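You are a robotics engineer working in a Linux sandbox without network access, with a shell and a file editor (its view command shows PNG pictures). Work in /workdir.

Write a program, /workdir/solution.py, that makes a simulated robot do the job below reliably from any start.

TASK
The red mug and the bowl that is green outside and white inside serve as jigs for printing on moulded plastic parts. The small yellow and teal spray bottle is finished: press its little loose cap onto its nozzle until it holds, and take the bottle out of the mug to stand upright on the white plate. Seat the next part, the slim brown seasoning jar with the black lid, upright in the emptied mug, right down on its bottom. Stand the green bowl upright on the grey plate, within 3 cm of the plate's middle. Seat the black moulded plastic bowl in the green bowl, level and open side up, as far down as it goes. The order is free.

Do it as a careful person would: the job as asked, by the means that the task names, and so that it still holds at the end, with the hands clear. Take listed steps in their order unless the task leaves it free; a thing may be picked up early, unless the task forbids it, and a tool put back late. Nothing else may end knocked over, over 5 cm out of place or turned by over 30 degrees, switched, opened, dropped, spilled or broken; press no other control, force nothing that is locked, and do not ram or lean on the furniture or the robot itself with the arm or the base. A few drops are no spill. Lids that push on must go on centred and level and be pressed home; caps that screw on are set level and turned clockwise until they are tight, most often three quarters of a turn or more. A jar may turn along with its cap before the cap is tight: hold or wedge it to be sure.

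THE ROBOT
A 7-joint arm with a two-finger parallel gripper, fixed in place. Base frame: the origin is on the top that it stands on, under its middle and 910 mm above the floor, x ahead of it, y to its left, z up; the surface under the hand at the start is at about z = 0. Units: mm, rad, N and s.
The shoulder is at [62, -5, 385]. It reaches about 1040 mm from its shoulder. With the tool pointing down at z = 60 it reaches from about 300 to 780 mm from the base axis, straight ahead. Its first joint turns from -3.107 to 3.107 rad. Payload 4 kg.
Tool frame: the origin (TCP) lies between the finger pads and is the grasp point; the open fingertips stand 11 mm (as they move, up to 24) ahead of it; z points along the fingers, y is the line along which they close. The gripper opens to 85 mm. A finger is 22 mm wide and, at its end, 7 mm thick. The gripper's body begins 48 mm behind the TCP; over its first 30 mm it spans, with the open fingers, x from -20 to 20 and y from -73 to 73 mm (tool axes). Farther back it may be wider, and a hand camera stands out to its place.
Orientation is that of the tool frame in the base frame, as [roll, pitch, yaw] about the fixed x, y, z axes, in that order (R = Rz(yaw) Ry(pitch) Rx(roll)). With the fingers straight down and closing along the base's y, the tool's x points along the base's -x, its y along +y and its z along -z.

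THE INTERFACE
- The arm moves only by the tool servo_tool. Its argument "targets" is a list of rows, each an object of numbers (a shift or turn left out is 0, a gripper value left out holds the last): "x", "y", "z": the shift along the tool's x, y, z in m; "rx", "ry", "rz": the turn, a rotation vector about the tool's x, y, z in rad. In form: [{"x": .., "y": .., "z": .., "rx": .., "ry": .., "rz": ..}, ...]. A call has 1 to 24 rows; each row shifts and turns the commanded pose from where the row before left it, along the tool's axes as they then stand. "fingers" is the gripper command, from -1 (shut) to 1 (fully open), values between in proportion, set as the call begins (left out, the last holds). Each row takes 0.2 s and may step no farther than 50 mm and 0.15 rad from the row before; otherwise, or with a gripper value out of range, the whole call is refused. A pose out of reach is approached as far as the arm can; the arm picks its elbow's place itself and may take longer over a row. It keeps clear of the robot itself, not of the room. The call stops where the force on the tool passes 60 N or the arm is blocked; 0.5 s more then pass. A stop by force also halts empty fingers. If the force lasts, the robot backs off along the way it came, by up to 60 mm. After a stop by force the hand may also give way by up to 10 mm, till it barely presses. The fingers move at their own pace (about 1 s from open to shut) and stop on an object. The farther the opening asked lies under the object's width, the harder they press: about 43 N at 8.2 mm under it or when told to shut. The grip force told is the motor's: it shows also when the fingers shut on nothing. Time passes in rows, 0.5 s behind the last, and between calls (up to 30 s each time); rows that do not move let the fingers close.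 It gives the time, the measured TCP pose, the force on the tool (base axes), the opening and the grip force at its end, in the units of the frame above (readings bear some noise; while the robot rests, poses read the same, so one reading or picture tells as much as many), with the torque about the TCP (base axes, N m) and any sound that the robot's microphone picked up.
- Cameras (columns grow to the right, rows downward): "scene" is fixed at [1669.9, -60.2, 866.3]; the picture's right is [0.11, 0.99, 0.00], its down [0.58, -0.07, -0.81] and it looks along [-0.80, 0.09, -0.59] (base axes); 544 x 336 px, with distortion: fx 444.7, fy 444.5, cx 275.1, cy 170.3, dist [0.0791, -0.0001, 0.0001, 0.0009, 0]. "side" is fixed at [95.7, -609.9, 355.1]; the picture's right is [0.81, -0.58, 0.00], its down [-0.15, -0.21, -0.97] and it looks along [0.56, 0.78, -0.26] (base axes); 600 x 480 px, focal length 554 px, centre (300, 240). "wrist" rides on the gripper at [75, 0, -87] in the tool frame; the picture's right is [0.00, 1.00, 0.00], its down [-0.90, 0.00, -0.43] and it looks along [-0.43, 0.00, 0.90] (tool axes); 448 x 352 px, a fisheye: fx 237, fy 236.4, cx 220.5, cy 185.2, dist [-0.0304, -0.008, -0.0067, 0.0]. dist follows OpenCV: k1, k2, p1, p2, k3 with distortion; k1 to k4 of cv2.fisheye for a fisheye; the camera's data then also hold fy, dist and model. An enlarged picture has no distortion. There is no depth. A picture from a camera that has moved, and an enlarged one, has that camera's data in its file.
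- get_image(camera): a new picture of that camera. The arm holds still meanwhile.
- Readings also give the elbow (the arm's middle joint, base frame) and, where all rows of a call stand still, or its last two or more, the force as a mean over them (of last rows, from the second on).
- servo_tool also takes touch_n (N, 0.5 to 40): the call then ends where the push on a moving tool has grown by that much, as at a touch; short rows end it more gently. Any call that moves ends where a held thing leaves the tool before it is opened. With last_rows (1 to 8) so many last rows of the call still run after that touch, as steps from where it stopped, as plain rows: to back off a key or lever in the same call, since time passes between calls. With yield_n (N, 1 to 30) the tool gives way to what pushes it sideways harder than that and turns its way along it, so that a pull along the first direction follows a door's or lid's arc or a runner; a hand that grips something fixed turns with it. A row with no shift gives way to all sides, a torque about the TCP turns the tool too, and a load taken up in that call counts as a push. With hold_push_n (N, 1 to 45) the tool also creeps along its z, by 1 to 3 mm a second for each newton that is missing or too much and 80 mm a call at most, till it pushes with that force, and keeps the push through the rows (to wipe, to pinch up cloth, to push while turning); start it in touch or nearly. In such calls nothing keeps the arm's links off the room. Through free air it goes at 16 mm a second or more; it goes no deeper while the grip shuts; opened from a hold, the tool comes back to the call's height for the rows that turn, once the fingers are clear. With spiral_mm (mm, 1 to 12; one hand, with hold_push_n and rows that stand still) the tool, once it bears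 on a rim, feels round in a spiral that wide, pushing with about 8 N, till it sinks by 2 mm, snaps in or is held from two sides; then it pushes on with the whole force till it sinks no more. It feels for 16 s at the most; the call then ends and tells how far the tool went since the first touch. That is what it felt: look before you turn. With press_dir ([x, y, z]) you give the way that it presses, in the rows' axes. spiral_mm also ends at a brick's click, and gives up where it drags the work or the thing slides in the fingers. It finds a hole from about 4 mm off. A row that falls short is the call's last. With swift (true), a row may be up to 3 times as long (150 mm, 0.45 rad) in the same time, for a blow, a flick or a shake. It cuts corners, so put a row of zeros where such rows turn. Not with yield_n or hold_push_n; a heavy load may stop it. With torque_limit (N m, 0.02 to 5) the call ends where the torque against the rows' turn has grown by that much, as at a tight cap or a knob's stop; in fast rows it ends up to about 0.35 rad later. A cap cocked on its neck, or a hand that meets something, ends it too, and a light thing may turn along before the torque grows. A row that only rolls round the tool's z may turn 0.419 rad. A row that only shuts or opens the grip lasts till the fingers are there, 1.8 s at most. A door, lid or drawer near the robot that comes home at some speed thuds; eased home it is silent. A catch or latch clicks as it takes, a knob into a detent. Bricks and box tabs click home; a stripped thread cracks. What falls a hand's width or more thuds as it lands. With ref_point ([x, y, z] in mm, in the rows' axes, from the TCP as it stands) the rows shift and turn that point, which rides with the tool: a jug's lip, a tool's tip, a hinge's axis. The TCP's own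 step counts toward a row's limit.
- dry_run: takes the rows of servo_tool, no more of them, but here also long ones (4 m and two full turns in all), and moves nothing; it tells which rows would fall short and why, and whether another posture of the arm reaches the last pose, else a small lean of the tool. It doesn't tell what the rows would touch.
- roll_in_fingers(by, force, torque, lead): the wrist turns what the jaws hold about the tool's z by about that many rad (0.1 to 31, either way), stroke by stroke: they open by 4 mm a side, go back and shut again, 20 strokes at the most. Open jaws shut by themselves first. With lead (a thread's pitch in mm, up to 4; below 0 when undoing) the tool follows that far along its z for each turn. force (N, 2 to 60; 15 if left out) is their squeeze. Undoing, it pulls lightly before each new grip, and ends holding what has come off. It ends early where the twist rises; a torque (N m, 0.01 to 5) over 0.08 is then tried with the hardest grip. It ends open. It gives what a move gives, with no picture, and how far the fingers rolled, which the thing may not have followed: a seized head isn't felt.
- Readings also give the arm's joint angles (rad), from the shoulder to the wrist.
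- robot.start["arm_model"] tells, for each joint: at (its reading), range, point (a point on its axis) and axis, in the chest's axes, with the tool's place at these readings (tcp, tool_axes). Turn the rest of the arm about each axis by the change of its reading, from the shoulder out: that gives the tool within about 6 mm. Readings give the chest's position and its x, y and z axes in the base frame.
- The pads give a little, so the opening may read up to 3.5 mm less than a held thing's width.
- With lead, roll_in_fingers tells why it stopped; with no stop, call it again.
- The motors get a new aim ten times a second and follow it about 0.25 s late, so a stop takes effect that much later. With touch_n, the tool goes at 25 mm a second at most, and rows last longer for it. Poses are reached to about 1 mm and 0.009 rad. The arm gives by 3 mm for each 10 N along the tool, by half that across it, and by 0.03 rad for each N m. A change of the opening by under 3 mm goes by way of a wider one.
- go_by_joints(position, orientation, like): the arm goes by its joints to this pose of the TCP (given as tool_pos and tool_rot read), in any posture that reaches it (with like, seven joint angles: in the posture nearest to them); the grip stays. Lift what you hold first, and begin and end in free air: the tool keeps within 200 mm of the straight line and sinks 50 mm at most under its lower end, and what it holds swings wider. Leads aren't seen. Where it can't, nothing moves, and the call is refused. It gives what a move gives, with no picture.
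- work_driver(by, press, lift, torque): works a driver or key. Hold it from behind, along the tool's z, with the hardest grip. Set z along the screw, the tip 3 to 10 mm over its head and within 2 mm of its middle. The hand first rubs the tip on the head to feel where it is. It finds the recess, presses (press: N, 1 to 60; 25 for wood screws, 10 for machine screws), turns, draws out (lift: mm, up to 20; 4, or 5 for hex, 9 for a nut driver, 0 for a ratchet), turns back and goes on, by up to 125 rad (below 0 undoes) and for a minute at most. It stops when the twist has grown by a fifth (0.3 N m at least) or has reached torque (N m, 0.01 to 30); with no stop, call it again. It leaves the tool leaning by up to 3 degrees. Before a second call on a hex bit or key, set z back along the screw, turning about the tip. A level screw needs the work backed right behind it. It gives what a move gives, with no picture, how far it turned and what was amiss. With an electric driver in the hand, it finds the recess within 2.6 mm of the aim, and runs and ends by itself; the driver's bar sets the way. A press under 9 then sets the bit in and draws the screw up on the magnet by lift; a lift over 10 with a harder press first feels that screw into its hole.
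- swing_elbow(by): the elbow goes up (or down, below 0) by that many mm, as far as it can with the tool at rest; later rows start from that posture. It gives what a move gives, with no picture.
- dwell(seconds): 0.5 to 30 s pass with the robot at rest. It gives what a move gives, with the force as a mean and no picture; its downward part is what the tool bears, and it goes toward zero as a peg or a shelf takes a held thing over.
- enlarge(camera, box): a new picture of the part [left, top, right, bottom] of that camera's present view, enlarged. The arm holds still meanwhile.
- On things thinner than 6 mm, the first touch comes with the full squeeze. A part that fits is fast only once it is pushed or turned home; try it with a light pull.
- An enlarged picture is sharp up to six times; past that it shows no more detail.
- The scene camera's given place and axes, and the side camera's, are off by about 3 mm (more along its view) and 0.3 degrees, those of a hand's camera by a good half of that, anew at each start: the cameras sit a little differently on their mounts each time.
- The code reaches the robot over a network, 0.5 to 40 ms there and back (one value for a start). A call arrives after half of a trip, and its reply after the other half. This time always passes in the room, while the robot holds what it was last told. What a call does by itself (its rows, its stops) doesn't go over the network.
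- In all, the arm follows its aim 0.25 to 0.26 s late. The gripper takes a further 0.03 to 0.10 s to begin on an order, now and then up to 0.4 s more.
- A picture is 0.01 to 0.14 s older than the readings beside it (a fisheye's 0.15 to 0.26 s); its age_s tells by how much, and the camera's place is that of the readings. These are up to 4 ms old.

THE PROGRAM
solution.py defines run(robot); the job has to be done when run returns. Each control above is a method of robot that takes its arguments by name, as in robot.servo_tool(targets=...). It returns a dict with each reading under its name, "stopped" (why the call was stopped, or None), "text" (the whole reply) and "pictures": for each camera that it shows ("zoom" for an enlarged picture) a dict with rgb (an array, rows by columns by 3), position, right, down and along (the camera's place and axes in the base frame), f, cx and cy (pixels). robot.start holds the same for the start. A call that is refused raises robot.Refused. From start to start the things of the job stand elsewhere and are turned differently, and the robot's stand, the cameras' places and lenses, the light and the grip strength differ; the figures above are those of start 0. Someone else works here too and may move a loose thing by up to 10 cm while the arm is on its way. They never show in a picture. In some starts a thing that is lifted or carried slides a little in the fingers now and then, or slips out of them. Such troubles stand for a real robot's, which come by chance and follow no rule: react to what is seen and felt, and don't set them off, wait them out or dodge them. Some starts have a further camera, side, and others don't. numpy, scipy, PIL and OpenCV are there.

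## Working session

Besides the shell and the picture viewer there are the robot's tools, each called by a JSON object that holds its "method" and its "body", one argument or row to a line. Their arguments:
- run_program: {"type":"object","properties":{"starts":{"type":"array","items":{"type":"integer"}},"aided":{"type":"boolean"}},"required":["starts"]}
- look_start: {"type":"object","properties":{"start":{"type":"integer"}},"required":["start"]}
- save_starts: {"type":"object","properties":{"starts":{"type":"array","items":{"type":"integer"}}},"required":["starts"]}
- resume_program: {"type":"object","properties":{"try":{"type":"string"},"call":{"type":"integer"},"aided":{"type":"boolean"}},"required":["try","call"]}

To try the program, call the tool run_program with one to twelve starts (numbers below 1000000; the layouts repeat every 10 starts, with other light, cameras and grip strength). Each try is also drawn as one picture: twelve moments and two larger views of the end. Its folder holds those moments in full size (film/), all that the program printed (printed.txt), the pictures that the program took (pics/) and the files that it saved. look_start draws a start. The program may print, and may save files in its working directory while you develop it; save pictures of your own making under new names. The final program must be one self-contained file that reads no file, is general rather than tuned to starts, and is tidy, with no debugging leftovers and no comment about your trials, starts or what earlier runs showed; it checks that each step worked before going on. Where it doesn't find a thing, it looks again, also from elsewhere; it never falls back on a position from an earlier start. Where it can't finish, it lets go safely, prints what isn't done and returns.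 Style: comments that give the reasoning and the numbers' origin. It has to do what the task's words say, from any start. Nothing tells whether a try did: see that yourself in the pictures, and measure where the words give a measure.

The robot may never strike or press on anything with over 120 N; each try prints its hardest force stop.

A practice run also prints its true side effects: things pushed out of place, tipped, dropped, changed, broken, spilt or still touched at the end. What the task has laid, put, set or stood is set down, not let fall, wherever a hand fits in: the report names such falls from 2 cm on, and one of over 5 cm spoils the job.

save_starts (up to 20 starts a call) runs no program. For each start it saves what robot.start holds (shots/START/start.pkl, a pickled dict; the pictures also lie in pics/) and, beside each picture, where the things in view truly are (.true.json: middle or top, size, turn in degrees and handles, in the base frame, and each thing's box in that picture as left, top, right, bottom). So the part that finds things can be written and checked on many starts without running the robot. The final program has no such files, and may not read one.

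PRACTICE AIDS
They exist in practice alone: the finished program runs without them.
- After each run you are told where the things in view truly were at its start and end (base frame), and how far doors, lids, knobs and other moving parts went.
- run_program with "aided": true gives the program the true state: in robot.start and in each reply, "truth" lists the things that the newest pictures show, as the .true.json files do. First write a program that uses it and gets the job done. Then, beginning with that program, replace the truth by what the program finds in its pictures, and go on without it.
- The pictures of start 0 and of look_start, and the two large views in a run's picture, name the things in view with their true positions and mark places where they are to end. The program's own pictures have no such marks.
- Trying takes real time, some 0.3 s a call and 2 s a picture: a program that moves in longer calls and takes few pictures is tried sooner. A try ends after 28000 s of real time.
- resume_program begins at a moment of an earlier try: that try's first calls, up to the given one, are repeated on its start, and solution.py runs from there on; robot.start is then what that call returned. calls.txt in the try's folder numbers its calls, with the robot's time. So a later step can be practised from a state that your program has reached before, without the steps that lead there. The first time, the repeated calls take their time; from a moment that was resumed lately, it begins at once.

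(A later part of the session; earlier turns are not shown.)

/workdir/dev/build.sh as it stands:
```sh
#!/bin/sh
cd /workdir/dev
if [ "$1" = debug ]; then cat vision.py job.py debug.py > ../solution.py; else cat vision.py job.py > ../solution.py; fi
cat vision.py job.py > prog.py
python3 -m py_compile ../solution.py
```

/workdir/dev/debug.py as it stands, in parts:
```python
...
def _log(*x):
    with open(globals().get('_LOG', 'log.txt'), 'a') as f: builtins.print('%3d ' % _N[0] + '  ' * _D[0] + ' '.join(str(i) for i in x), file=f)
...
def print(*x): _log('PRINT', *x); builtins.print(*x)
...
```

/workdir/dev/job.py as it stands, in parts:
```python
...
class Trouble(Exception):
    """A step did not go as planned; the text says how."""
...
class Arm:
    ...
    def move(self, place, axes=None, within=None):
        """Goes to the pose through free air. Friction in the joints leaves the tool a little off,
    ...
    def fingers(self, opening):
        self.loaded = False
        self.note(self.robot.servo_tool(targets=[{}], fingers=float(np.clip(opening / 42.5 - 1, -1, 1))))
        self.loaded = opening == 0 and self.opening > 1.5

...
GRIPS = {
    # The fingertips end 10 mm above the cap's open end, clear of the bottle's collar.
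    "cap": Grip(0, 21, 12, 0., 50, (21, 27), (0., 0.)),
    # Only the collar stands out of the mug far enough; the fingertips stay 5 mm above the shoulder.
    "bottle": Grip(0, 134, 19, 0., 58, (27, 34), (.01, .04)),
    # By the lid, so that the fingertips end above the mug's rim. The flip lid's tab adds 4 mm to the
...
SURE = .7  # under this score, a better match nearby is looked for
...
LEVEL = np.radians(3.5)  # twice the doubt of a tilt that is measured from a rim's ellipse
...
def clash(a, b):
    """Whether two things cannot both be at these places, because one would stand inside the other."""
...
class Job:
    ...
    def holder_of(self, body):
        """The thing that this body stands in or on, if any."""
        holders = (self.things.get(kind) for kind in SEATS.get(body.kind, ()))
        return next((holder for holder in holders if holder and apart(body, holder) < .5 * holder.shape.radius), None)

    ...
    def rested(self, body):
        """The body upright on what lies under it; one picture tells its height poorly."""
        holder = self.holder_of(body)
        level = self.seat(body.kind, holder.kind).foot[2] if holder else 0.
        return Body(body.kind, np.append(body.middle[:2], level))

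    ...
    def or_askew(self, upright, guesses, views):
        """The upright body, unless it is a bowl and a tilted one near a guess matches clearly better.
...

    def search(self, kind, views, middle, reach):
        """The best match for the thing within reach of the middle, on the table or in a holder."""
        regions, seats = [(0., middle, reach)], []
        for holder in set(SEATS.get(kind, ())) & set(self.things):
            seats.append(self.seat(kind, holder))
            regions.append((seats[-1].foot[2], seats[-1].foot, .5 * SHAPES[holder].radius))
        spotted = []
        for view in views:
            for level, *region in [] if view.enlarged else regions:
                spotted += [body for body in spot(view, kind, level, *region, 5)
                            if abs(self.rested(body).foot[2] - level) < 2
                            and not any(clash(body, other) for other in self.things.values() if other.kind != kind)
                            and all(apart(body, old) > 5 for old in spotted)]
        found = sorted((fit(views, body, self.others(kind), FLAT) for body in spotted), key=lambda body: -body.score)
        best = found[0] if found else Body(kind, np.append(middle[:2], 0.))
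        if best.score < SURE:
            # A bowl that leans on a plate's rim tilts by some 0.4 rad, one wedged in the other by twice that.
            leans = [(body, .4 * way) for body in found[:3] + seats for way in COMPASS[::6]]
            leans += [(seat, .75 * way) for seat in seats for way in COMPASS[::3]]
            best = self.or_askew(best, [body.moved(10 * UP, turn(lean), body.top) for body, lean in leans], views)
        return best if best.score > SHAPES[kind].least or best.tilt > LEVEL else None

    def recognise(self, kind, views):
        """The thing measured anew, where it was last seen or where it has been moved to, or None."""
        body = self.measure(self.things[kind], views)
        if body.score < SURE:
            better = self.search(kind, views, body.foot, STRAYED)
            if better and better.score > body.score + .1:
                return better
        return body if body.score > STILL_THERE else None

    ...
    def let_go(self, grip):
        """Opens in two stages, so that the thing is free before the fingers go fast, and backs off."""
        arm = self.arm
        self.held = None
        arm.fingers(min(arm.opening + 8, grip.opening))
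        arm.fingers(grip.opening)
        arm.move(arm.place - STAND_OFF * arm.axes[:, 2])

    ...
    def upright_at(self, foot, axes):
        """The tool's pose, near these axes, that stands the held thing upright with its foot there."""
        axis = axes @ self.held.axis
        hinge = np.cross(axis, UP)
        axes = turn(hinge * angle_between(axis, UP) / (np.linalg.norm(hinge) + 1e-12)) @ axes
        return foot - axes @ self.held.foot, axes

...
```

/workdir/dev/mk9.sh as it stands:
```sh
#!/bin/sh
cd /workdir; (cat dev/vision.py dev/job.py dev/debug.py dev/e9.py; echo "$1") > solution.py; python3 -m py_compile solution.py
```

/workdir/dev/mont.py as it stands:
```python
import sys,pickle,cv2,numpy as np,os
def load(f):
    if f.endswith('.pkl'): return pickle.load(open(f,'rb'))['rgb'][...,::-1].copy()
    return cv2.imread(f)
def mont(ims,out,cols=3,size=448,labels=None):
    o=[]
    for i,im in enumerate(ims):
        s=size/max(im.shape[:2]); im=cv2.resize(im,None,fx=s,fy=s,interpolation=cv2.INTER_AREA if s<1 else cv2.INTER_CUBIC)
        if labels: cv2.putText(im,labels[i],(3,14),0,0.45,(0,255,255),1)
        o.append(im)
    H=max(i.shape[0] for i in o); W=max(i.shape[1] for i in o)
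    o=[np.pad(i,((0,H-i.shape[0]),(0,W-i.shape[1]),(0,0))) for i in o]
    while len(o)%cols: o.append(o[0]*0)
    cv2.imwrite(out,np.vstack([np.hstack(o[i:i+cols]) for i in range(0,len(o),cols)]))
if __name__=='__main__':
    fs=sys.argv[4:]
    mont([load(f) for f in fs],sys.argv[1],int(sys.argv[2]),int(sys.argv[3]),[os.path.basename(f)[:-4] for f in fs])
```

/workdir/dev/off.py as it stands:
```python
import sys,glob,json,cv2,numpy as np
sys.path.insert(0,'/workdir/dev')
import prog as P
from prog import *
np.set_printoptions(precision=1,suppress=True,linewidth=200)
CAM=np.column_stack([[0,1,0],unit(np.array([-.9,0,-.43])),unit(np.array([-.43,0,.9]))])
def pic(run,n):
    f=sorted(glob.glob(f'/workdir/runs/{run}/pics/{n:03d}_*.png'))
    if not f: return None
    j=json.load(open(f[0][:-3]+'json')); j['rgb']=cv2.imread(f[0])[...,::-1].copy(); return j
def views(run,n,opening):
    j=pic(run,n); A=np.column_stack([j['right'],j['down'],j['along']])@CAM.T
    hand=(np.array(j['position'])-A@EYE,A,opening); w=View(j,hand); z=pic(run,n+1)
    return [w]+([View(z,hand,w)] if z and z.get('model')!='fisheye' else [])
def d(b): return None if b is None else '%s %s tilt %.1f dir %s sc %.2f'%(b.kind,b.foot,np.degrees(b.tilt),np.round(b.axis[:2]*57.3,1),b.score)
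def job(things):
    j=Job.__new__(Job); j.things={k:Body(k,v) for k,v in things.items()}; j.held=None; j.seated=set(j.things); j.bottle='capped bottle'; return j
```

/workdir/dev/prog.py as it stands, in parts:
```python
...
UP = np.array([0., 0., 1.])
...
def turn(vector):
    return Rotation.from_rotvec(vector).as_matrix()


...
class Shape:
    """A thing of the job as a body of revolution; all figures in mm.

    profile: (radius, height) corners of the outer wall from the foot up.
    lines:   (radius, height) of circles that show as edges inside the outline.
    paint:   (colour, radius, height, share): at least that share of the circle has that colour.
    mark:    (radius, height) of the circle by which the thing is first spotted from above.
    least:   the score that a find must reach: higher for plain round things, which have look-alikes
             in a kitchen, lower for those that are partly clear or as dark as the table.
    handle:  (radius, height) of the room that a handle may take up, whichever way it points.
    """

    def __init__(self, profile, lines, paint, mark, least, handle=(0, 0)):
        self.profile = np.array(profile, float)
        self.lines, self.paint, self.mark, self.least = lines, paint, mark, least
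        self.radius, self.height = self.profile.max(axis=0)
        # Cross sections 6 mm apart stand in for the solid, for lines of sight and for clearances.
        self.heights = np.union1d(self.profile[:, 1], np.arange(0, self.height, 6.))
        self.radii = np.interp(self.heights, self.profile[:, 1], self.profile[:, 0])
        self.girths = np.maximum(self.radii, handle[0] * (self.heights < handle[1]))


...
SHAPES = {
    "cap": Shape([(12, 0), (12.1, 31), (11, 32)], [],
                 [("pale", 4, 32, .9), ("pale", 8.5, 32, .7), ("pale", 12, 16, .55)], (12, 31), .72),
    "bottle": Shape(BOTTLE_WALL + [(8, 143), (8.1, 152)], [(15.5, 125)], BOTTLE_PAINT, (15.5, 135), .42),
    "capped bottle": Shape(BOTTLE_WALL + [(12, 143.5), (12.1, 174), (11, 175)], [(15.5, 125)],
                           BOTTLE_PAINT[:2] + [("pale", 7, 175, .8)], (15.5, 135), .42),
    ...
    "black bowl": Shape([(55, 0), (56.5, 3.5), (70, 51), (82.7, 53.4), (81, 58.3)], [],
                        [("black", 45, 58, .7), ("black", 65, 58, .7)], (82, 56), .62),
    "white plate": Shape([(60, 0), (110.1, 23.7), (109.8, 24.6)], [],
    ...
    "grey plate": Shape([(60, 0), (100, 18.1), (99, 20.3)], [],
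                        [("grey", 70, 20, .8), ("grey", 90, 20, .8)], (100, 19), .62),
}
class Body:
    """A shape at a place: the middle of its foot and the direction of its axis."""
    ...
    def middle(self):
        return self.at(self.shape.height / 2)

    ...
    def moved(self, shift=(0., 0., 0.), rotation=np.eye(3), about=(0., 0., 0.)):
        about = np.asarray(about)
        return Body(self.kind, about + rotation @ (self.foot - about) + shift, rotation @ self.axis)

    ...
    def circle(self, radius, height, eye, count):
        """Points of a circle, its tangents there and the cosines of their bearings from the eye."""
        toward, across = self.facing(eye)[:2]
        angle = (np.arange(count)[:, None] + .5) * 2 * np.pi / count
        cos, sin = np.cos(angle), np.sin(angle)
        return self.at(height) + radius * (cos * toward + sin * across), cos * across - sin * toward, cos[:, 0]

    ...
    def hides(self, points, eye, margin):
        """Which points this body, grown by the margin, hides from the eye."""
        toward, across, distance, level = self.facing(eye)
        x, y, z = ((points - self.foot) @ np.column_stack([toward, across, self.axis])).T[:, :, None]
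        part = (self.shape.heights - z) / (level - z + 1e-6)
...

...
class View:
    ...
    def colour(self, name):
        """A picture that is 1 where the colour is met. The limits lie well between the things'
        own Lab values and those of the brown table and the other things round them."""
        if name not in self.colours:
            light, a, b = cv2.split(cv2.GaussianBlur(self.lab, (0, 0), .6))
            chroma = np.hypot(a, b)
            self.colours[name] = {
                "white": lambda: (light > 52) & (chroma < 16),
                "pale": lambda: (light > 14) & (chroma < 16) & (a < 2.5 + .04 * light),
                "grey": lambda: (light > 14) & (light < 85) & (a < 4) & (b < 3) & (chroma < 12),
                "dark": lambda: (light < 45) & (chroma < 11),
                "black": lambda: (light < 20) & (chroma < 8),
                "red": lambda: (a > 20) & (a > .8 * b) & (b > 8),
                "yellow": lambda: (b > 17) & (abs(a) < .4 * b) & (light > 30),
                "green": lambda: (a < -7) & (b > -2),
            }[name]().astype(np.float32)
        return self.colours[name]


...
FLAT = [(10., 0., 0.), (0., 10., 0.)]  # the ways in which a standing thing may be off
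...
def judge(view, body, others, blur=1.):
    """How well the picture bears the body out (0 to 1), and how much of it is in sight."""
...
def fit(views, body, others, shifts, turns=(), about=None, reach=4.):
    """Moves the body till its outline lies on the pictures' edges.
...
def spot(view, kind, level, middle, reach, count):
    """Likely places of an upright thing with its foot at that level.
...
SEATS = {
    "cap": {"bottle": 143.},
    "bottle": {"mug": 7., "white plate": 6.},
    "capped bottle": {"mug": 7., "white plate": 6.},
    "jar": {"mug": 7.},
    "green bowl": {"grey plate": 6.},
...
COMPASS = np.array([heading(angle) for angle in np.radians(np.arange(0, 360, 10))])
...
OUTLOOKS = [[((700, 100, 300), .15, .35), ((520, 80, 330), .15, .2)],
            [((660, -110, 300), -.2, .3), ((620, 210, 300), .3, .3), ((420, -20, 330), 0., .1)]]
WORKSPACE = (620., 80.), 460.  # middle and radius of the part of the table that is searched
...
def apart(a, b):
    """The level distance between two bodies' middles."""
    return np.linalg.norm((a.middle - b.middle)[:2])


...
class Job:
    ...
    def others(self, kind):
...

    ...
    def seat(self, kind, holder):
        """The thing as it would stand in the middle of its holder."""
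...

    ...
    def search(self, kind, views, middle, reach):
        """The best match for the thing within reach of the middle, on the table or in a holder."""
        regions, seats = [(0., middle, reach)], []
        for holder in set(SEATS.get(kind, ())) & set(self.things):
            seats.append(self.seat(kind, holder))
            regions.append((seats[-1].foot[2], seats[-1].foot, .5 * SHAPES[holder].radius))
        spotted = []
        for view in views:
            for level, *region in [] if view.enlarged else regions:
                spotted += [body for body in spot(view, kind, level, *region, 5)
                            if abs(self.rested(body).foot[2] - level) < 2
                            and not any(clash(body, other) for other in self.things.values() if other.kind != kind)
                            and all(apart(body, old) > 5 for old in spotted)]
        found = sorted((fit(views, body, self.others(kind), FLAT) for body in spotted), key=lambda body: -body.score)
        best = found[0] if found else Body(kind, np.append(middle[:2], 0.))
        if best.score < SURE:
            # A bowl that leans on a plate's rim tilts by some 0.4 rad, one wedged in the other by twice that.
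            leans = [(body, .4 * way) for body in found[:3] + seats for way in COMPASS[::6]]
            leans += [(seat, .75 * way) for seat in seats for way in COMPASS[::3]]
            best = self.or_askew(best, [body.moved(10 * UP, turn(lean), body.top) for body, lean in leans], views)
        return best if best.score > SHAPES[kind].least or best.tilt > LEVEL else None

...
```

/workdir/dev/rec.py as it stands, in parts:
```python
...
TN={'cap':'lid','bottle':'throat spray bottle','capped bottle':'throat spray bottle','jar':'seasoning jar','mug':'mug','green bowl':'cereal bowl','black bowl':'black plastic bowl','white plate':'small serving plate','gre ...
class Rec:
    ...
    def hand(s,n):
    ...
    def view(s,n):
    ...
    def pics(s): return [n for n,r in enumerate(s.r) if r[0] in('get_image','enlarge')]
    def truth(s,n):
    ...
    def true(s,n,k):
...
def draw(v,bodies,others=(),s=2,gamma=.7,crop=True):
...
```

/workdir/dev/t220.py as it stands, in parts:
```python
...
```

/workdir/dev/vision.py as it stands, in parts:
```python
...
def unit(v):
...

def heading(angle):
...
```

```bash
cd /workdir/dev; cp vision.py vision_v7.py; python3 - <<'E'
s=open('vision.py').read()
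def rep(a,b):
    global s
    assert s.count(a)==1,a
    s=s.replace(a,b)
rep('''[("black", 45, 58, .7), ("black", 65, 58, .7)], (82, 56), .62),''','''[("black", 45, 59, .6), ("black", 65, 59, .6)], (82, 56), .62),''')
rep('''[("grey", 70, 20, .8), ("grey", 90, 20, .8)], (100, 19), .62),''','''[("grey", 70, 21, .7), ("grey", 90, 21, .7)], (100, 19), .62),''')
rep('''"grey": lambda: (light > 14) & (light < 85) & (a < 4) & (b < 3) & (chroma < 12),''','''"grey": lambda: (light > 14) & (abs(a) < 4) & (b < 3),''')
rep('''    paint:   (colour, radius, height, share): at least that share of the circle has that colour.
''','''    paint:   (colour, radius, height, share): at least that share of the circle has that colour.
             A hollow's colour is read on circles just above the rim, where the body cannot hide them.
''')
open('vision.py','w').write(s)
E
cat vision.py job.py > prog.py; cat > tp4.py <<'E'
# every paint circle must be checkable from near and far
from prog import *
for k,sh in SHAPES.items():
    b=Body(k,(0,0,0)); o=[]
    for c,r,h,s in sh.paint:
        row=[]
        for eye in ((30,0,sh.height+100),(100,0,sh.height+200),(200,0,sh.height+250),(100,0,420)):
            eye=np.array(eye,float); ring=b.circle(r,h,eye,40)[0]; row.append(int((~b.hides(ring,eye,-.7)).sum()))
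        o.append((c,r,h,row))
    print(k,o)
E
python3 tp4.py; python3 t220.py | tail -14
cat > ts.py <<'E'
from off import *
import multiprocessing as mp, os, re
def work(d):
    run=os.path.basename(d)
    ns=sorted(int(os.path.basename(f)[:3]) for f in glob.glob(d+'/pics/*_wrist.png'))[1:3]
    V=views(run,ns[0],85)+views(run,ns[1],85)
    j=job({}); j.bottle='bottle'; o={}
    for k in ('white plate','grey plate','green bowl','black bowl'):
        b=j.search(k,V,*WORKSPACE)
        if b: j.things[k]=b
        o[k]=b and (b.foot,b.score,b.tilt)
    return run,o
if __name__=='__main__':
    ds=[d for d in sorted(glob.glob('/workdir/runs/0*_start*')) if d.split('/')[-1][:3] in ('020','021','022','023','024','035','036')]
    with mp.Pool(2) as p: O=p.map(work,ds)
    import pickle; pickle.dump(O,open('ts.pkl','wb'))
    by={}
    for run,o in O:
        for k,v in o.items():
            if v is None: print('missing',run,k); continue
            by.setdefault((int(run.split('start')[1])%10,k),[]).append((run,*v))
    for (l,k),v in by.items():
        m=np.median([x[1] for x in v],axis=0)
        for x in v:
            if np.linalg.norm(x[1]-m)>9 or x[3]>0: print('off',k,x)
    for k in ('white plate','grey plate','green bowl','black bowl'): print(k,np.round(np.percentile([o[k][1] for _,o in O if o[k]],[0,5,50])*100))
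E
timeout 540 python3 ts.py | tail -20
```

```text
cap [('pale', 4, 32, [40, 40, 40, 40]), ('pale', 8.5, 32, [40, 40, 40, 40]), ('pale', 12, 16, [20, 22, 24, 22])]
bottle [('yellow', 22, 113, [28, 30, 30, 30]), ('yellow', 19, 120, [26, 28, 28, 28]), ('pale', 13, 143, [40, 40, 34, 40])]
capped bottle [('yellow', 22, 113, [28, 30, 30, 30]), ('yellow', 19, 120, [26, 28, 28, 28]), ('pale', 7, 175, [40, 40, 40, 40])]
jar [('dark', 10, 134, [40, 40, 40, 40]), ('dark', 22, 133, [40, 40, 40, 40]), ('dark', 28.5, 116, [10, 20, 22, 20])]
mug [('red', 39, 80, [0, 18, 20, 18]), ('red', 39, 45, [0, 18, 20, 18])]
green bowl [('pale', 20, 67, [40, 40, 40, 40]), ('pale', 65, 67, [40, 40, 40, 40]), ('green', 70.7, 47, [0, 0, 12, 0])]
black bowl [('black', 45, 59, [40, 40, 40, 40]), ('black', 65, 59, [40, 40, 40, 40])]
white plate [('white', 80, 25, [40, 40, 40, 40]), ('white', 100, 25, [40, 40, 40, 40])]
grey plate [('grey', 70, 21, [40, 40, 40, 40]), ('grey', 90, 21, [40, 40, 40, 40])]
63 share (np.float64(0.6807607637790091), np.float64(0.7583333333333333)) black bowl [711.9 262.9   0. ] tilt 0.0 dir [0. 0.] sc 0.69
98 share (np.float64(0.8078742883831602), np.float64(0.5425531914893617)) black bowl [712.4 260.8   0. ] tilt 0.0 dir [0. 0.] sc 0.80
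139 share (np.float64(0.6681693995750774), np.float64(0.16666666666666666)) None
59 [0.7 0.8] black bowl [712.1 263.3   0. ] tilt 0.0 dir [0. 0.] sc 0.69
69 [0.7 0.6] 
75 [0.7 1. ] black bowl [711.9 263.1   0. ] tilt 0.0 dir [0. 0.] sc 0.72
81 [0. 0.] 
91 [0.6 0.1] 
101 [0.9 0.4] 
107 [0.8 0.4] 
113 [0.8 0.6] black bowl [711.9 260.9   0. ] tilt 0.0 dir [0. 0.] sc 0.82
117 [0.7 0.8] black bowl [712.7 262.7   0. ] tilt 0.0 dir [0. 0.] sc 0.66
123 [0.7 0.8] black bowl [711.7 262.6   0. ] tilt 0.0 dir [0. 0.] sc 0.71
132 [0.7 0.6] black bowl [712. 263.   0.] tilt 0.0 dir [0. 0.] sc 0.67
white plate [94. 97. 98.]
grey plate [88. 90. 94.]
green bowl [79. 89. 93.]
black bowl [83. 84. 89.]
```

```bash
cd /workdir/dev; cat > tp5.py <<'E'
from rec import *
import multiprocessing as mp
def work(d):
    R=Rec(d); out=[]
    for n in R.pics():
        if R.r[n][0]!='get_image': continue
        T=R.truth(n); v=None
        th={k:R.true(n,k) for k in ('white plate','grey plate','green bowl','black bowl','mug','jar','capped bottle') if TN[k] in T}
        for k,h in (('black bowl','green bowl'),('green bowl','grey plate'),('jar','mug'),('capped bottle','white plate')):
            if k not in th or h not in th or apart(th[k],th[h])<120 or th[h].foot[2]>15: continue
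            v=v or R.view(n)
            oth=[b for kk,b in th.items() if kk!=k]
            s=Body(k,th[h].foot+SEATS[k][h]*UP)
            if judge(v,s,oth)[1]<.3: continue
            best=max((fit([v],s.moved(sh),oth,FLAT,reach=7.) for sh in [0*UP]+list(10*COMPASS[::9])),key=lambda b:b.score)
            out.append((k,d.split('/')[-1],n,round(best.score,2),round(judge(v,th[k],oth)[1],2),round(v.eye[2])))
    return out
if __name__=='__main__':
    ds=[os.path.dirname(f) for f in sorted(glob.glob('/workdir/runs/0[23]*/rec.pkl'))]
    ds=[d for d in ds if d.split('/')[-1][:3] in ('035','037','020')]
    with mp.Pool(2) as p: O=sum(p.map(work,ds),[])
    for k in ('black bowl','green bowl','jar','capped bottle'):
        L=sorted((o for o in O if o[0]==k),key=lambda o:-o[3]); print(k,len(L),[o[1:] for o in L[:6]])
E
timeout 570 python3 tp5.py 2>&1 | tail
```

```text
black bowl 304 [('020_start95', 139, 0.28, np.float64(0.46), 188), ('020_start96', 119, 0.28, np.float64(0.43), 186), ('035_start161', 144, 0.28, np.float64(0.45), 186), ('035_start168', 123, 0.28, np.float64(0.34), 151), ('020_start92', 130, 0.27, np.float64(0.4), 162), ('020_start94', 136, 0.27, np.float64(0.45), 187)]
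green bowl 286 [('020_start94', 54, 0.85, np.float64(0.28), 247), ('020_start93', 56, 0.84, np.float64(0.31), 249), ('035_start160', 55, 0.84, np.float64(0.31), 247), ('035_start165', 63, 0.83, np.float64(0.27), 248), ('020_start99', 65, 0.82, np.float64(0.28), 247), ('037_start220', 66, 0.82, np.float64(0.3), 248)]
jar 179 [('020_start97', 60, 0.84, np.float64(0.49), 359), ('035_start164', 63, 0.78, np.float64(0.71), 359), ('035_start162', 65, 0.77, np.float64(0.74), 359), ('020_start91', 66, 0.76, np.float64(0.52), 359), ('020_start96', 60, 0.75, np.float64(0.19), 358), ('037_start220', 71, 0.75, np.float64(0.72), 359)]
capped bottle 84 [('020_start98', 67, 0.04, np.float64(0.73), 360), ('020_start91', 66, 0.02, np.float64(0.76), 359), ('020_start92', 12, 0.02, np.float64(0.42), 301), ('020_start94', 29, 0.02, np.float64(0.74), 315), ('020_start96', 12, 0.02, np.float64(0.39), 303), ('035_start162', 7, 0.02, np.float64(0.7), 429)]
```

```bash
cd /workdir/dev; python3 - <<'E'
s=open('job.py').read()
def rep(a,b):
    global s
    assert s.count(a)==1,a
    s=s.replace(a,b)
rep('''        regions, seats = [(0., middle, reach)], []
        for holder in set(SEATS.get(kind, ())) & set(self.things):
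            seats.append(self.seat(kind, holder))
            regions.append((seats[-1].foot[2], seats[-1].foot, .5 * SHAPES[holder].radius))
        spotted = []
''','''        regions, seats = [(0., middle, reach)], []
        for holder in set(SEATS.get(kind, ())) & set(self.things):
            # Far-off holders are left out: from some heights an empty one's rim passes for the thing.
            if np.linalg.norm(self.things[holder].foot[:2] - middle[:2]) < reach:
                seats.append(self.seat(kind, holder))
                regions.append((seats[-1].foot[2], seats[-1].foot, .5 * SHAPES[holder].radius))
        spotted = []
''')
open('job.py','w').write(s)
E
cat vision.py job.py > prog.py
cat > tp6.py <<'E'
from rec import *
import multiprocessing as mp
PL=[np.array(o[0],float) for g in OUTLOOKS for o in g]
def work(d):
    R=Rec(d); out=[]; prev=None
    for n in R.pics():
        if R.r[n][0]!='get_image': continue
        pl=R.hand(n)[0]; w=[i for i,p in enumerate(PL) if np.linalg.norm(p-pl)<6]
        if not w: continue
        if w[0]==0: prev=n; continue
        if w[0]!=1 or prev is None: continue
        T=R.truth(n); V=[R.view(prev),R.view(n)]
        th={k:R.true(n,k) for k in ('white plate','grey plate','green bowl','black bowl','mug','jar','capped bottle') if TN[k] in T}
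        for k,h in (('black bowl','green bowl'),('green bowl','grey plate'),('jar','mug'),('capped bottle','white plate'),('capped bottle','mug')):
            if k not in th or h not in th or apart(th[k],th[h])<120 or th[h].foot[2]>15: continue
            oth=[b for kk,b in th.items() if kk!=k]
            s=Body(k,th[h].foot+SEATS[k][h]*UP)
            best=max((fit(V,s.moved(sh),oth,FLAT,reach=7.) for sh in [0*UP]+list(10*COMPASS[::9])),key=lambda b:b.score)
            tr=fit(V,th[k],oth,FLAT,reach=7.).score
            out.append((k+'/'+h,d.split('/')[-1],n,round(best.score,2),round(tr,2)))
    return out
if __name__=='__main__':
    ds=[os.path.dirname(f) for f in sorted(glob.glob('/workdir/runs/0[23]*/rec.pkl'))]
    with mp.Pool(2) as p: O=sum(p.map(work,ds),[])
    for k in sorted({o[0] for o in O}):
        L=sorted((o for o in O if o[0]==k),key=lambda o:-o[3]); print(k,len(L),[o[1:] for o in L[:5]])
E
timeout 570 python3 tp6.py 2>&1 | tail
```

```text
black bowl/green bowl 177 [('028_start216', 186, 0.21, 0.34), ('021_start101', 335, 0.11, 0.88), ('020_start90', 7, 0.1, 0.86), ('021_start100', 42, 0.1, 0.84), ('021_start100', 111, 0.1, 0.87)]
capped bottle/mug 163 [('031_start129', 304, 0.19, 0.73), ('021_start106', 217, 0.15, 0.68), ('022_start119', 262, 0.14, 0.77), ('034_start152', 335, 0.14, 0.02), ('022_start116', 327, 0.13, 0.5)]
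capped bottle/white plate 139 [('021_start104', 57, 0.02, 0.8), ('029_start212', 7, 0.02, 0.4), ('033_start142', 7, 0.02, 0.55), ('035_start162', 7, 0.02, 0.3), ('035_start163', 66, 0.02, 0.77)]
green bowl/grey plate 165 [('021_start101', 593, 0.39, 0.4), ('033_start145', 7, 0.39, 0.87), ('021_start101', 512, 0.38, 0.37), ('021_start101', 527, 0.38, 0.39), ('021_start101', 587, 0.38, 0.36)]
jar/mug 147 [('033_start144', 218, 0.47, 0.58), ('030_start214', 243, 0.42, 0.55), ('021_start105', 215, 0.39, 0.73), ('021_start104', 156, 0.38, 0.61), ('033_start144', 7, 0.38, 0.53)]
```

```bash
cd /workdir/dev; grep -l "left the fingers" ../runs/0[23]*/log.txt | xargs grep -h "RAISES Trouble('the thing left" -B0 | grep -c "^ *[0-9]* transfer"; for f in ../runs/0[23]*/log.txt; do awk -v f=$f '/ transfer .[a-z ]*. .[a-z ]*.$/{t=$3 $4} / cap_bottle$/{t="cap"} /PRINT Trouble: the thing left/{print t}' $f; done | sort | uniq -c
cat > tp7.py <<'E'
from rec import *
import multiprocessing as mp
PL=[np.array(o[0],float) for g in OUTLOOKS for o in g]
def work(d):
    R=Rec(d); out=[]; prev=None
    for n in R.pics():
        if R.r[n][0]!='get_image': continue
        pl=R.hand(n)[0]; w=[i for i,p in enumerate(PL) if np.linalg.norm(p-pl)<6]
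        if not w: continue
        if w[0]==0: prev=n; continue
        if w[0]!=1 or prev is None: continue
        T=R.truth(n)
        th={k:R.true(n,k) for k in ('white plate','grey plate','green bowl','black bowl','mug','jar','capped bottle') if TN[k] in T}
        if len(th)<7 or apart(th['jar'],th['mug'])<60 or apart(th['capped bottle'],th['mug'])<60: continue
        V=[R.view(prev),R.view(n)]
        j=Job.__new__(Job); j.held=None; j.things={k:b for k,b in th.items() if k!='jar'}
        b=j.search('jar',V,*WORKSPACE); f=j.search('jar',V,th['mug'].foot,30.)
        out.append((d.split('/')[-1],prev,n,b and round(apart(b,th['jar'])),b and round(b.score,2),f and round(f.score,2),f and f.foot,th['jar'].ttilt))
    return out
if __name__=='__main__':
    ds=[os.path.dirname(f) for f in sorted(glob.glob('/workdir/runs/0*/rec.pkl'))]
    ds=[d for d in ds if d.split('/')[-1][:3]>='018']
    with mp.Pool(2) as p: O=sum(p.map(work,ds),[])
    pickle.dump(O,open('tp7.pkl','wb'))
    for o in O: print(*o)
E
timeout 570 python3 tp7.py 2>&1 | tail -40
```

```text
20
      9 'blackbowl'
      5 'cappedbottle'
      7 'greenbowl'
020_start92 78 81 2 0.68 None None 0
021_start100 164 167 2 0.66 0.49 [672.6 -54.5   7.5] 0
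021_start100 192 195 2 0.65 0.5 [672.  -54.5   7.5] 0
021_start100 269 272 2 0.65 0.45 [672.5 -54.6   7.5] 0
021_start102 154 157 1 0.61 None None 0
021_start104 153 156 2 0.61 None None 0
021_start105 212 215 0 0.73 0.46 [672.6  -8.9   7.5] 0
021_start107 159 162 2 0.64 None None 0
```

```bash
cd /workdir/dev; grep -n "^218\|^215" ../runs/033_start144/log.txt | grep jar | cut -c1-200; cat > tp8.py <<'E'
from rec import *
ims=[]
for d,ns,foot in (('021_start100',(164,167),None),('033_start144',(215,218),None),('021_start105',(212,215),None)):
    R=Rec('/workdir/runs/'+d); V=[R.view(n) for n in ns]; n=ns[1]; T=R.truth(n)
    th={k:R.true(n,k) for k in ('white plate','grey plate','green bowl','black bowl','mug','jar','capped bottle') if TN[k] in T}
    j=Job.__new__(Job); j.held=None; j.things={k:b for k,b in th.items() if k!='jar'}
    f=j.search('jar',V,th['mug'].foot,30.); t=fit(V,th['jar'],j.others('jar'),FLAT)
    if not f: print(d,'none'); continue
    print(d,f.foot,th['mug'].foot,[np.round(judge(v,f,j.others('jar')),2) for v in V],[np.round(judge(v,t,j.others('jar')),2) for v in V])
    for v in V:
        for b in (f,t): ims.append(cv2.resize(draw(v,[b],j.others('jar'),s=4),(330,330)))
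cv2.imwrite('sheet.png',np.vstack([np.hstack(ims[i:i+4]) for i in range(0,len(ims),4)]))
E
python3 tp8.py
```

```text
243:218       measure <jar [500.7 178.2   0. ] tilt 0.0 sc 0.53 ERR [0.7 3.2 0. ] ttilt 0> -> <jar [501.1 177.7   0. ] tilt 0.0 sc 0.58 ERR [1.1 2.7 0. ] ttilt 0>
244:218       search 'jar' array([501.1, 177.8,   0. ]) np.float64(125.0) -> <jar [633.7  -7.4   7. ] tilt 0.0 sc 0.63 ERR [ 133.7 -182.4    7. ] ttilt 0>
245:218     recognise 'jar' -> <jar [501.1 177.7   0. ] tilt 0.0 sc 0.58 ERR [1.1 2.7 0. ] ttilt 0>
021_start100 [672.6 -54.5   7.5] [680.  -69.5   0.5] [array([0.1, 0.2]), array([0.5, 0.8])] [array([0.7, 1. ]), array([0.7, 1. ])]
033_start144 none
021_start105 [672.6  -8.9   7.5] [680.  -19.5   0.5] [array([0.5, 0.5]), array([0.5, 0.7])] [array([0., 0.]), array([0.7, 1. ])]
```

View /workdir/dev/sheet.png

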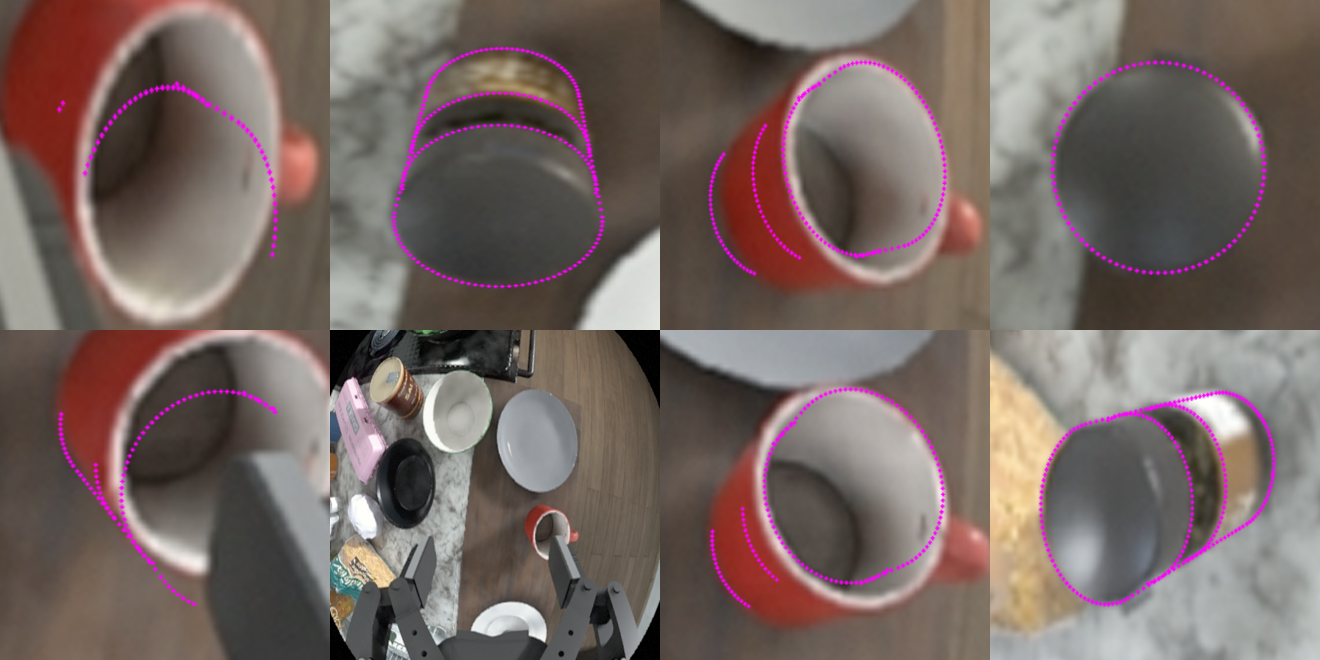

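```bash
cd /workdir/dev; python3 - <<'E'
s=open('job.py').read()
def rep(a,b):
    global s
    assert s.count(a)==1,a
    s=s.replace(a,b)
a=s.index('    def search(self'); b=s.index('    def recognise(self')
s=s[:a]+'''    def search(self, kind, views, middle, reach):
        """The best match for the thing within reach of the middle, on the table or in a holder.

        From some heights an empty holder's rim passes for the thing, and may score up to 0.15 more.
        So holders out of reach are left out, and a sound find on the table is given that much.
        """
        regions, seats, least = [(0., middle, reach)], [], SHAPES[kind].least
        for holder in set(SEATS.get(kind, ())) & set(self.things):
            if np.linalg.norm(self.things[holder].foot[:2] - middle[:2]) < reach:
                seats.append(self.seat(kind, holder))
                regions.append((seats[-1].foot[2], seats[-1].foot, .5 * SHAPES[holder].radius))
        spotted = []
        for view in views:
            for level, *region in [] if view.enlarged else regions:
                spotted += [body for body in spot(view, kind, level, *region, 5)
                            if abs(self.rested(body).foot[2] - level) < 2
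                            and not any(clash(body, other) for other in self.things.values() if other.kind != kind)
                            and all(apart(body, old) > 5 for old in spotted)]
        found = [fit(views, body, self.others(kind), FLAT) for body in spotted]
        found.sort(key=lambda body: -body.score - .15 * (body.score > least and not self.holder_of(body)))
        best = found[0] if found else Body(kind, np.append(middle[:2], 0.))
        if best.score < SURE:
            # A bowl that leans on a plate's rim tilts by some 0.4 rad, one wedged in the other by twice that.
            leans = [(body, .4 * way) for body in found[:3] + seats for way in COMPASS[::6]]
            leans += [(seat, .75 * way) for seat in seats for way in COMPASS[::3]]
            best = self.or_askew(best, [body.moved(10 * UP, turn(lean), body.top) for body, lean in leans], views)
        return best if best.score > least or best.tilt > LEVEL else None

'''+s[b:]
open('job.py','w').write(s)
E
for e in e11 e12 e13; do echo "== $e"; cat $e.py; done; cat ev.sh; cat fin.py
```

```text
== e11


_run0 = run
def run(robot):
    h = int(robot.start['pictures']['wrist']['rgb'].sum()); rng = np.random.default_rng(h)
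    done = set()
    def once(k):
        if k in done: return False
        done.add(k); _log('PRINT FAULT', k); return True
    down = Job.set_down
    LEEWAY['grey plate'] = 45.
    def d(s, foot, entry):
        k = s.held.kind; a = s.arm
        if k == 'green bowl' and once('off'):
            return down(s, foot + 27 * heading(rng.uniform(0, 6.3)), entry)
        if k == 'black bowl' and foot[2] > 20:
            if once('tilt'):
                b = s.carried(); s.hold(b.moved(rotation=turn(.1 * heading(rng.uniform(0, 6.3))), about=a.place + 16.5 * a.axes[:, 2]))
                r = down(s, foot, entry); LEEWAY['grey plate'] = 20.
                return r
            if once('drop'):
                a.move(*s.upright_at(foot + 58 * UP + rng.uniform(15, 35) * heading(rng.uniform(0, 6.3)), a.axes)); s.let_go(GRIPS[k]); raise Trouble('x')
        return down(s, foot, entry)
    Job.set_down = d
    try: _run0(robot)
    finally: Job.set_down = down
== e12


_run0 = run
def run(robot):
    h = int(robot.start['pictures']['wrist']['rgb'].sum()); rng = np.random.default_rng(h)
    done = set()
    def once(k):
        if k in done: return False
        done.add(k); _log('PRINT FAULT', k); return True
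    down, steps = Job.set_down, Job.open_steps
    def d(s, foot, entry):
        k = s.held.kind; a = s.arm
        if k == 'black bowl' and foot[2] > 20 and once('drop'):
            a.move(*s.upright_at(foot + 58 * UP + rng.uniform(25, 35) * heading(np.pi + rng.uniform(-.7, .7)), a.axes)); s.let_go(GRIPS[k]); raise Trouble('x')
        return down(s, foot, entry)
    Job.set_down = d
    try: _run0(robot)
    finally: Job.set_down = down
== e13


_run0 = run
def run(robot):
    h = int(robot.start['pictures']['wrist']['rgb'].sum()); rng = np.random.default_rng(h)
    done = set()
    def once(k):
        if k in done: return False
        done.add(k); _log('PRINT FAULT', k); return True
    down = Job.set_down
    def d(s, foot, entry):
        k = s.held.kind; a = s.arm
        if k == 'black bowl' and foot[2] > 20 and once('drop'):
            place, axes = s.upright_at(foot, a.axes); out = unit((place - foot) * [1, 1, 0])
            R = turn(rng.uniform(.6, .8) * np.cross(out, UP)); top = foot + 58 * UP
            place = top + R @ (place - top) + 22 * UP; axes = R @ axes
            a.move(a.place + 50 * UP); a.stroke(place + 50 * UP, axes); a.lower(55, 4, 3.); s.let_go(GRIPS[k]); raise Trouble('x')
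        return down(s, foot, entry)
    def dd(s, foot, entry):
        k = s.held.kind; a = s.arm
        if k == 'black bowl' and foot[2] > 20 and once('drop'):
            place, axes = s.upright_at(foot, a.axes); out = unit((place - foot) * [1, 1, 0])
            a.move(place + rng.uniform(75, 95) * UP + rng.uniform(5, 25) * out, axes); a.fingers(10); s.let_go(GRIPS[k]); raise Trouble('x')
        return down(s, foot, entry)
    Job.set_down = dd
    try: _run0(robot)
    finally: Job.set_down = down
#!/bin/sh
# ev.sh NNN : events per run
for d in /workdir/runs/$1*; do
  echo "== $(basename $d) pokes $(grep -c "'touch_n': 3}" $d/log.txt) snap $(grep -c 'snap' $d/log.txt) thud $(grep -c thud $d/log.txt) $(grep -o 'mount \[[^]]*\]' $d/log.txt | head -1) $(grep -o 'END cpu [0-9]*' $d/log.txt)"
  grep '!!!\|PRINT\|approach -> False\|set_down -> False\|Traceback' $d/log.txt | grep -v "MOVED throat spray bottle.* 8[2-4].0\] .* \(8[6-9]\|9[0-9]\).0\]\|MOVED throat spray bottle.* \(8[6-9]\|9[0-9]\).0\] .* 8[2-4].0\]" | sed 's/  */ /g; s/\.0//g' | cut -c1-150
done
import sys,glob,re,pickle,numpy as np
sys.path.insert(0,'/workdir/dev')
from rec import *
for d in sorted(glob.glob('/workdir/runs/%s*'%sys.argv[1])):
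    T=Rec(d).truth(10**6); c=lambda k:np.array(T[TN[k]]['centre']); t=lambda k:T[TN[k]]['tilt']
    mug=c('mug')-18.5*heading(np.radians(T['mug']['yaw']))
    f=lambda k,b:'%s d%.0f z%.0f t%d'%(k[:5],np.linalg.norm((c(k)-b)[:2]),c(k)[2],t(k))
    print(d[-11:],f('cap',c('bottle')),'|',f('bottle',c('white plate')),'|',f('jar',mug),'|',f('green bowl',c('grey plate')),'|',f('black bowl',c('green bowl')))
```

```bash
cd /workdir/dev; cat > e14.py <<'E'


_run0 = run
def run(robot):
    h = int(robot.start['pictures']['wrist']['rgb'].sum()); rng = np.random.default_rng(h)
    done = set()
    def once(k):
        if k in done: return False
        done.add(k); _log('PRINT FAULT', k); return True
    down, pick = Job.set_down, Job.pick
    def p(s, goal):
        pick(s, goal); a = s.arm
        if goal.kind == 'jar' and once('jar'):
            a.move(a.place + 4 * UP); s.let_go(GRIPS['jar']); raise Trouble('x')
    def dd(s, foot, entry):
        k = s.held.kind; a = s.arm
        if k == 'black bowl' and foot[2] > 20 and once('drop'):
            place, axes = s.upright_at(foot, a.axes); out = unit((place - foot) * [1, 1, 0])
            if rng.random() < .5:
                a.move(place + rng.uniform(75, 95) * UP + rng.uniform(5, 25) * out, axes); a.fingers(10)
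            else:
                a.move(*s.upright_at(foot + 58 * UP + rng.uniform(25, 35) * heading(np.pi + rng.uniform(-.7, .7)), a.axes))
            s.let_go(GRIPS[k]); raise Trouble('x')
        return down(s, foot, entry)
    Job.set_down, Job.pick = dd, p
    try: _run0(robot)
    finally: Job.set_down, Job.pick = down, pick
E
sh build.sh; cat vision.py job.py debug.py e14.py > ../solution.py; cp job.py job_v8.py; cp vision.py vision_v8.py
```

```text
(no output)
```

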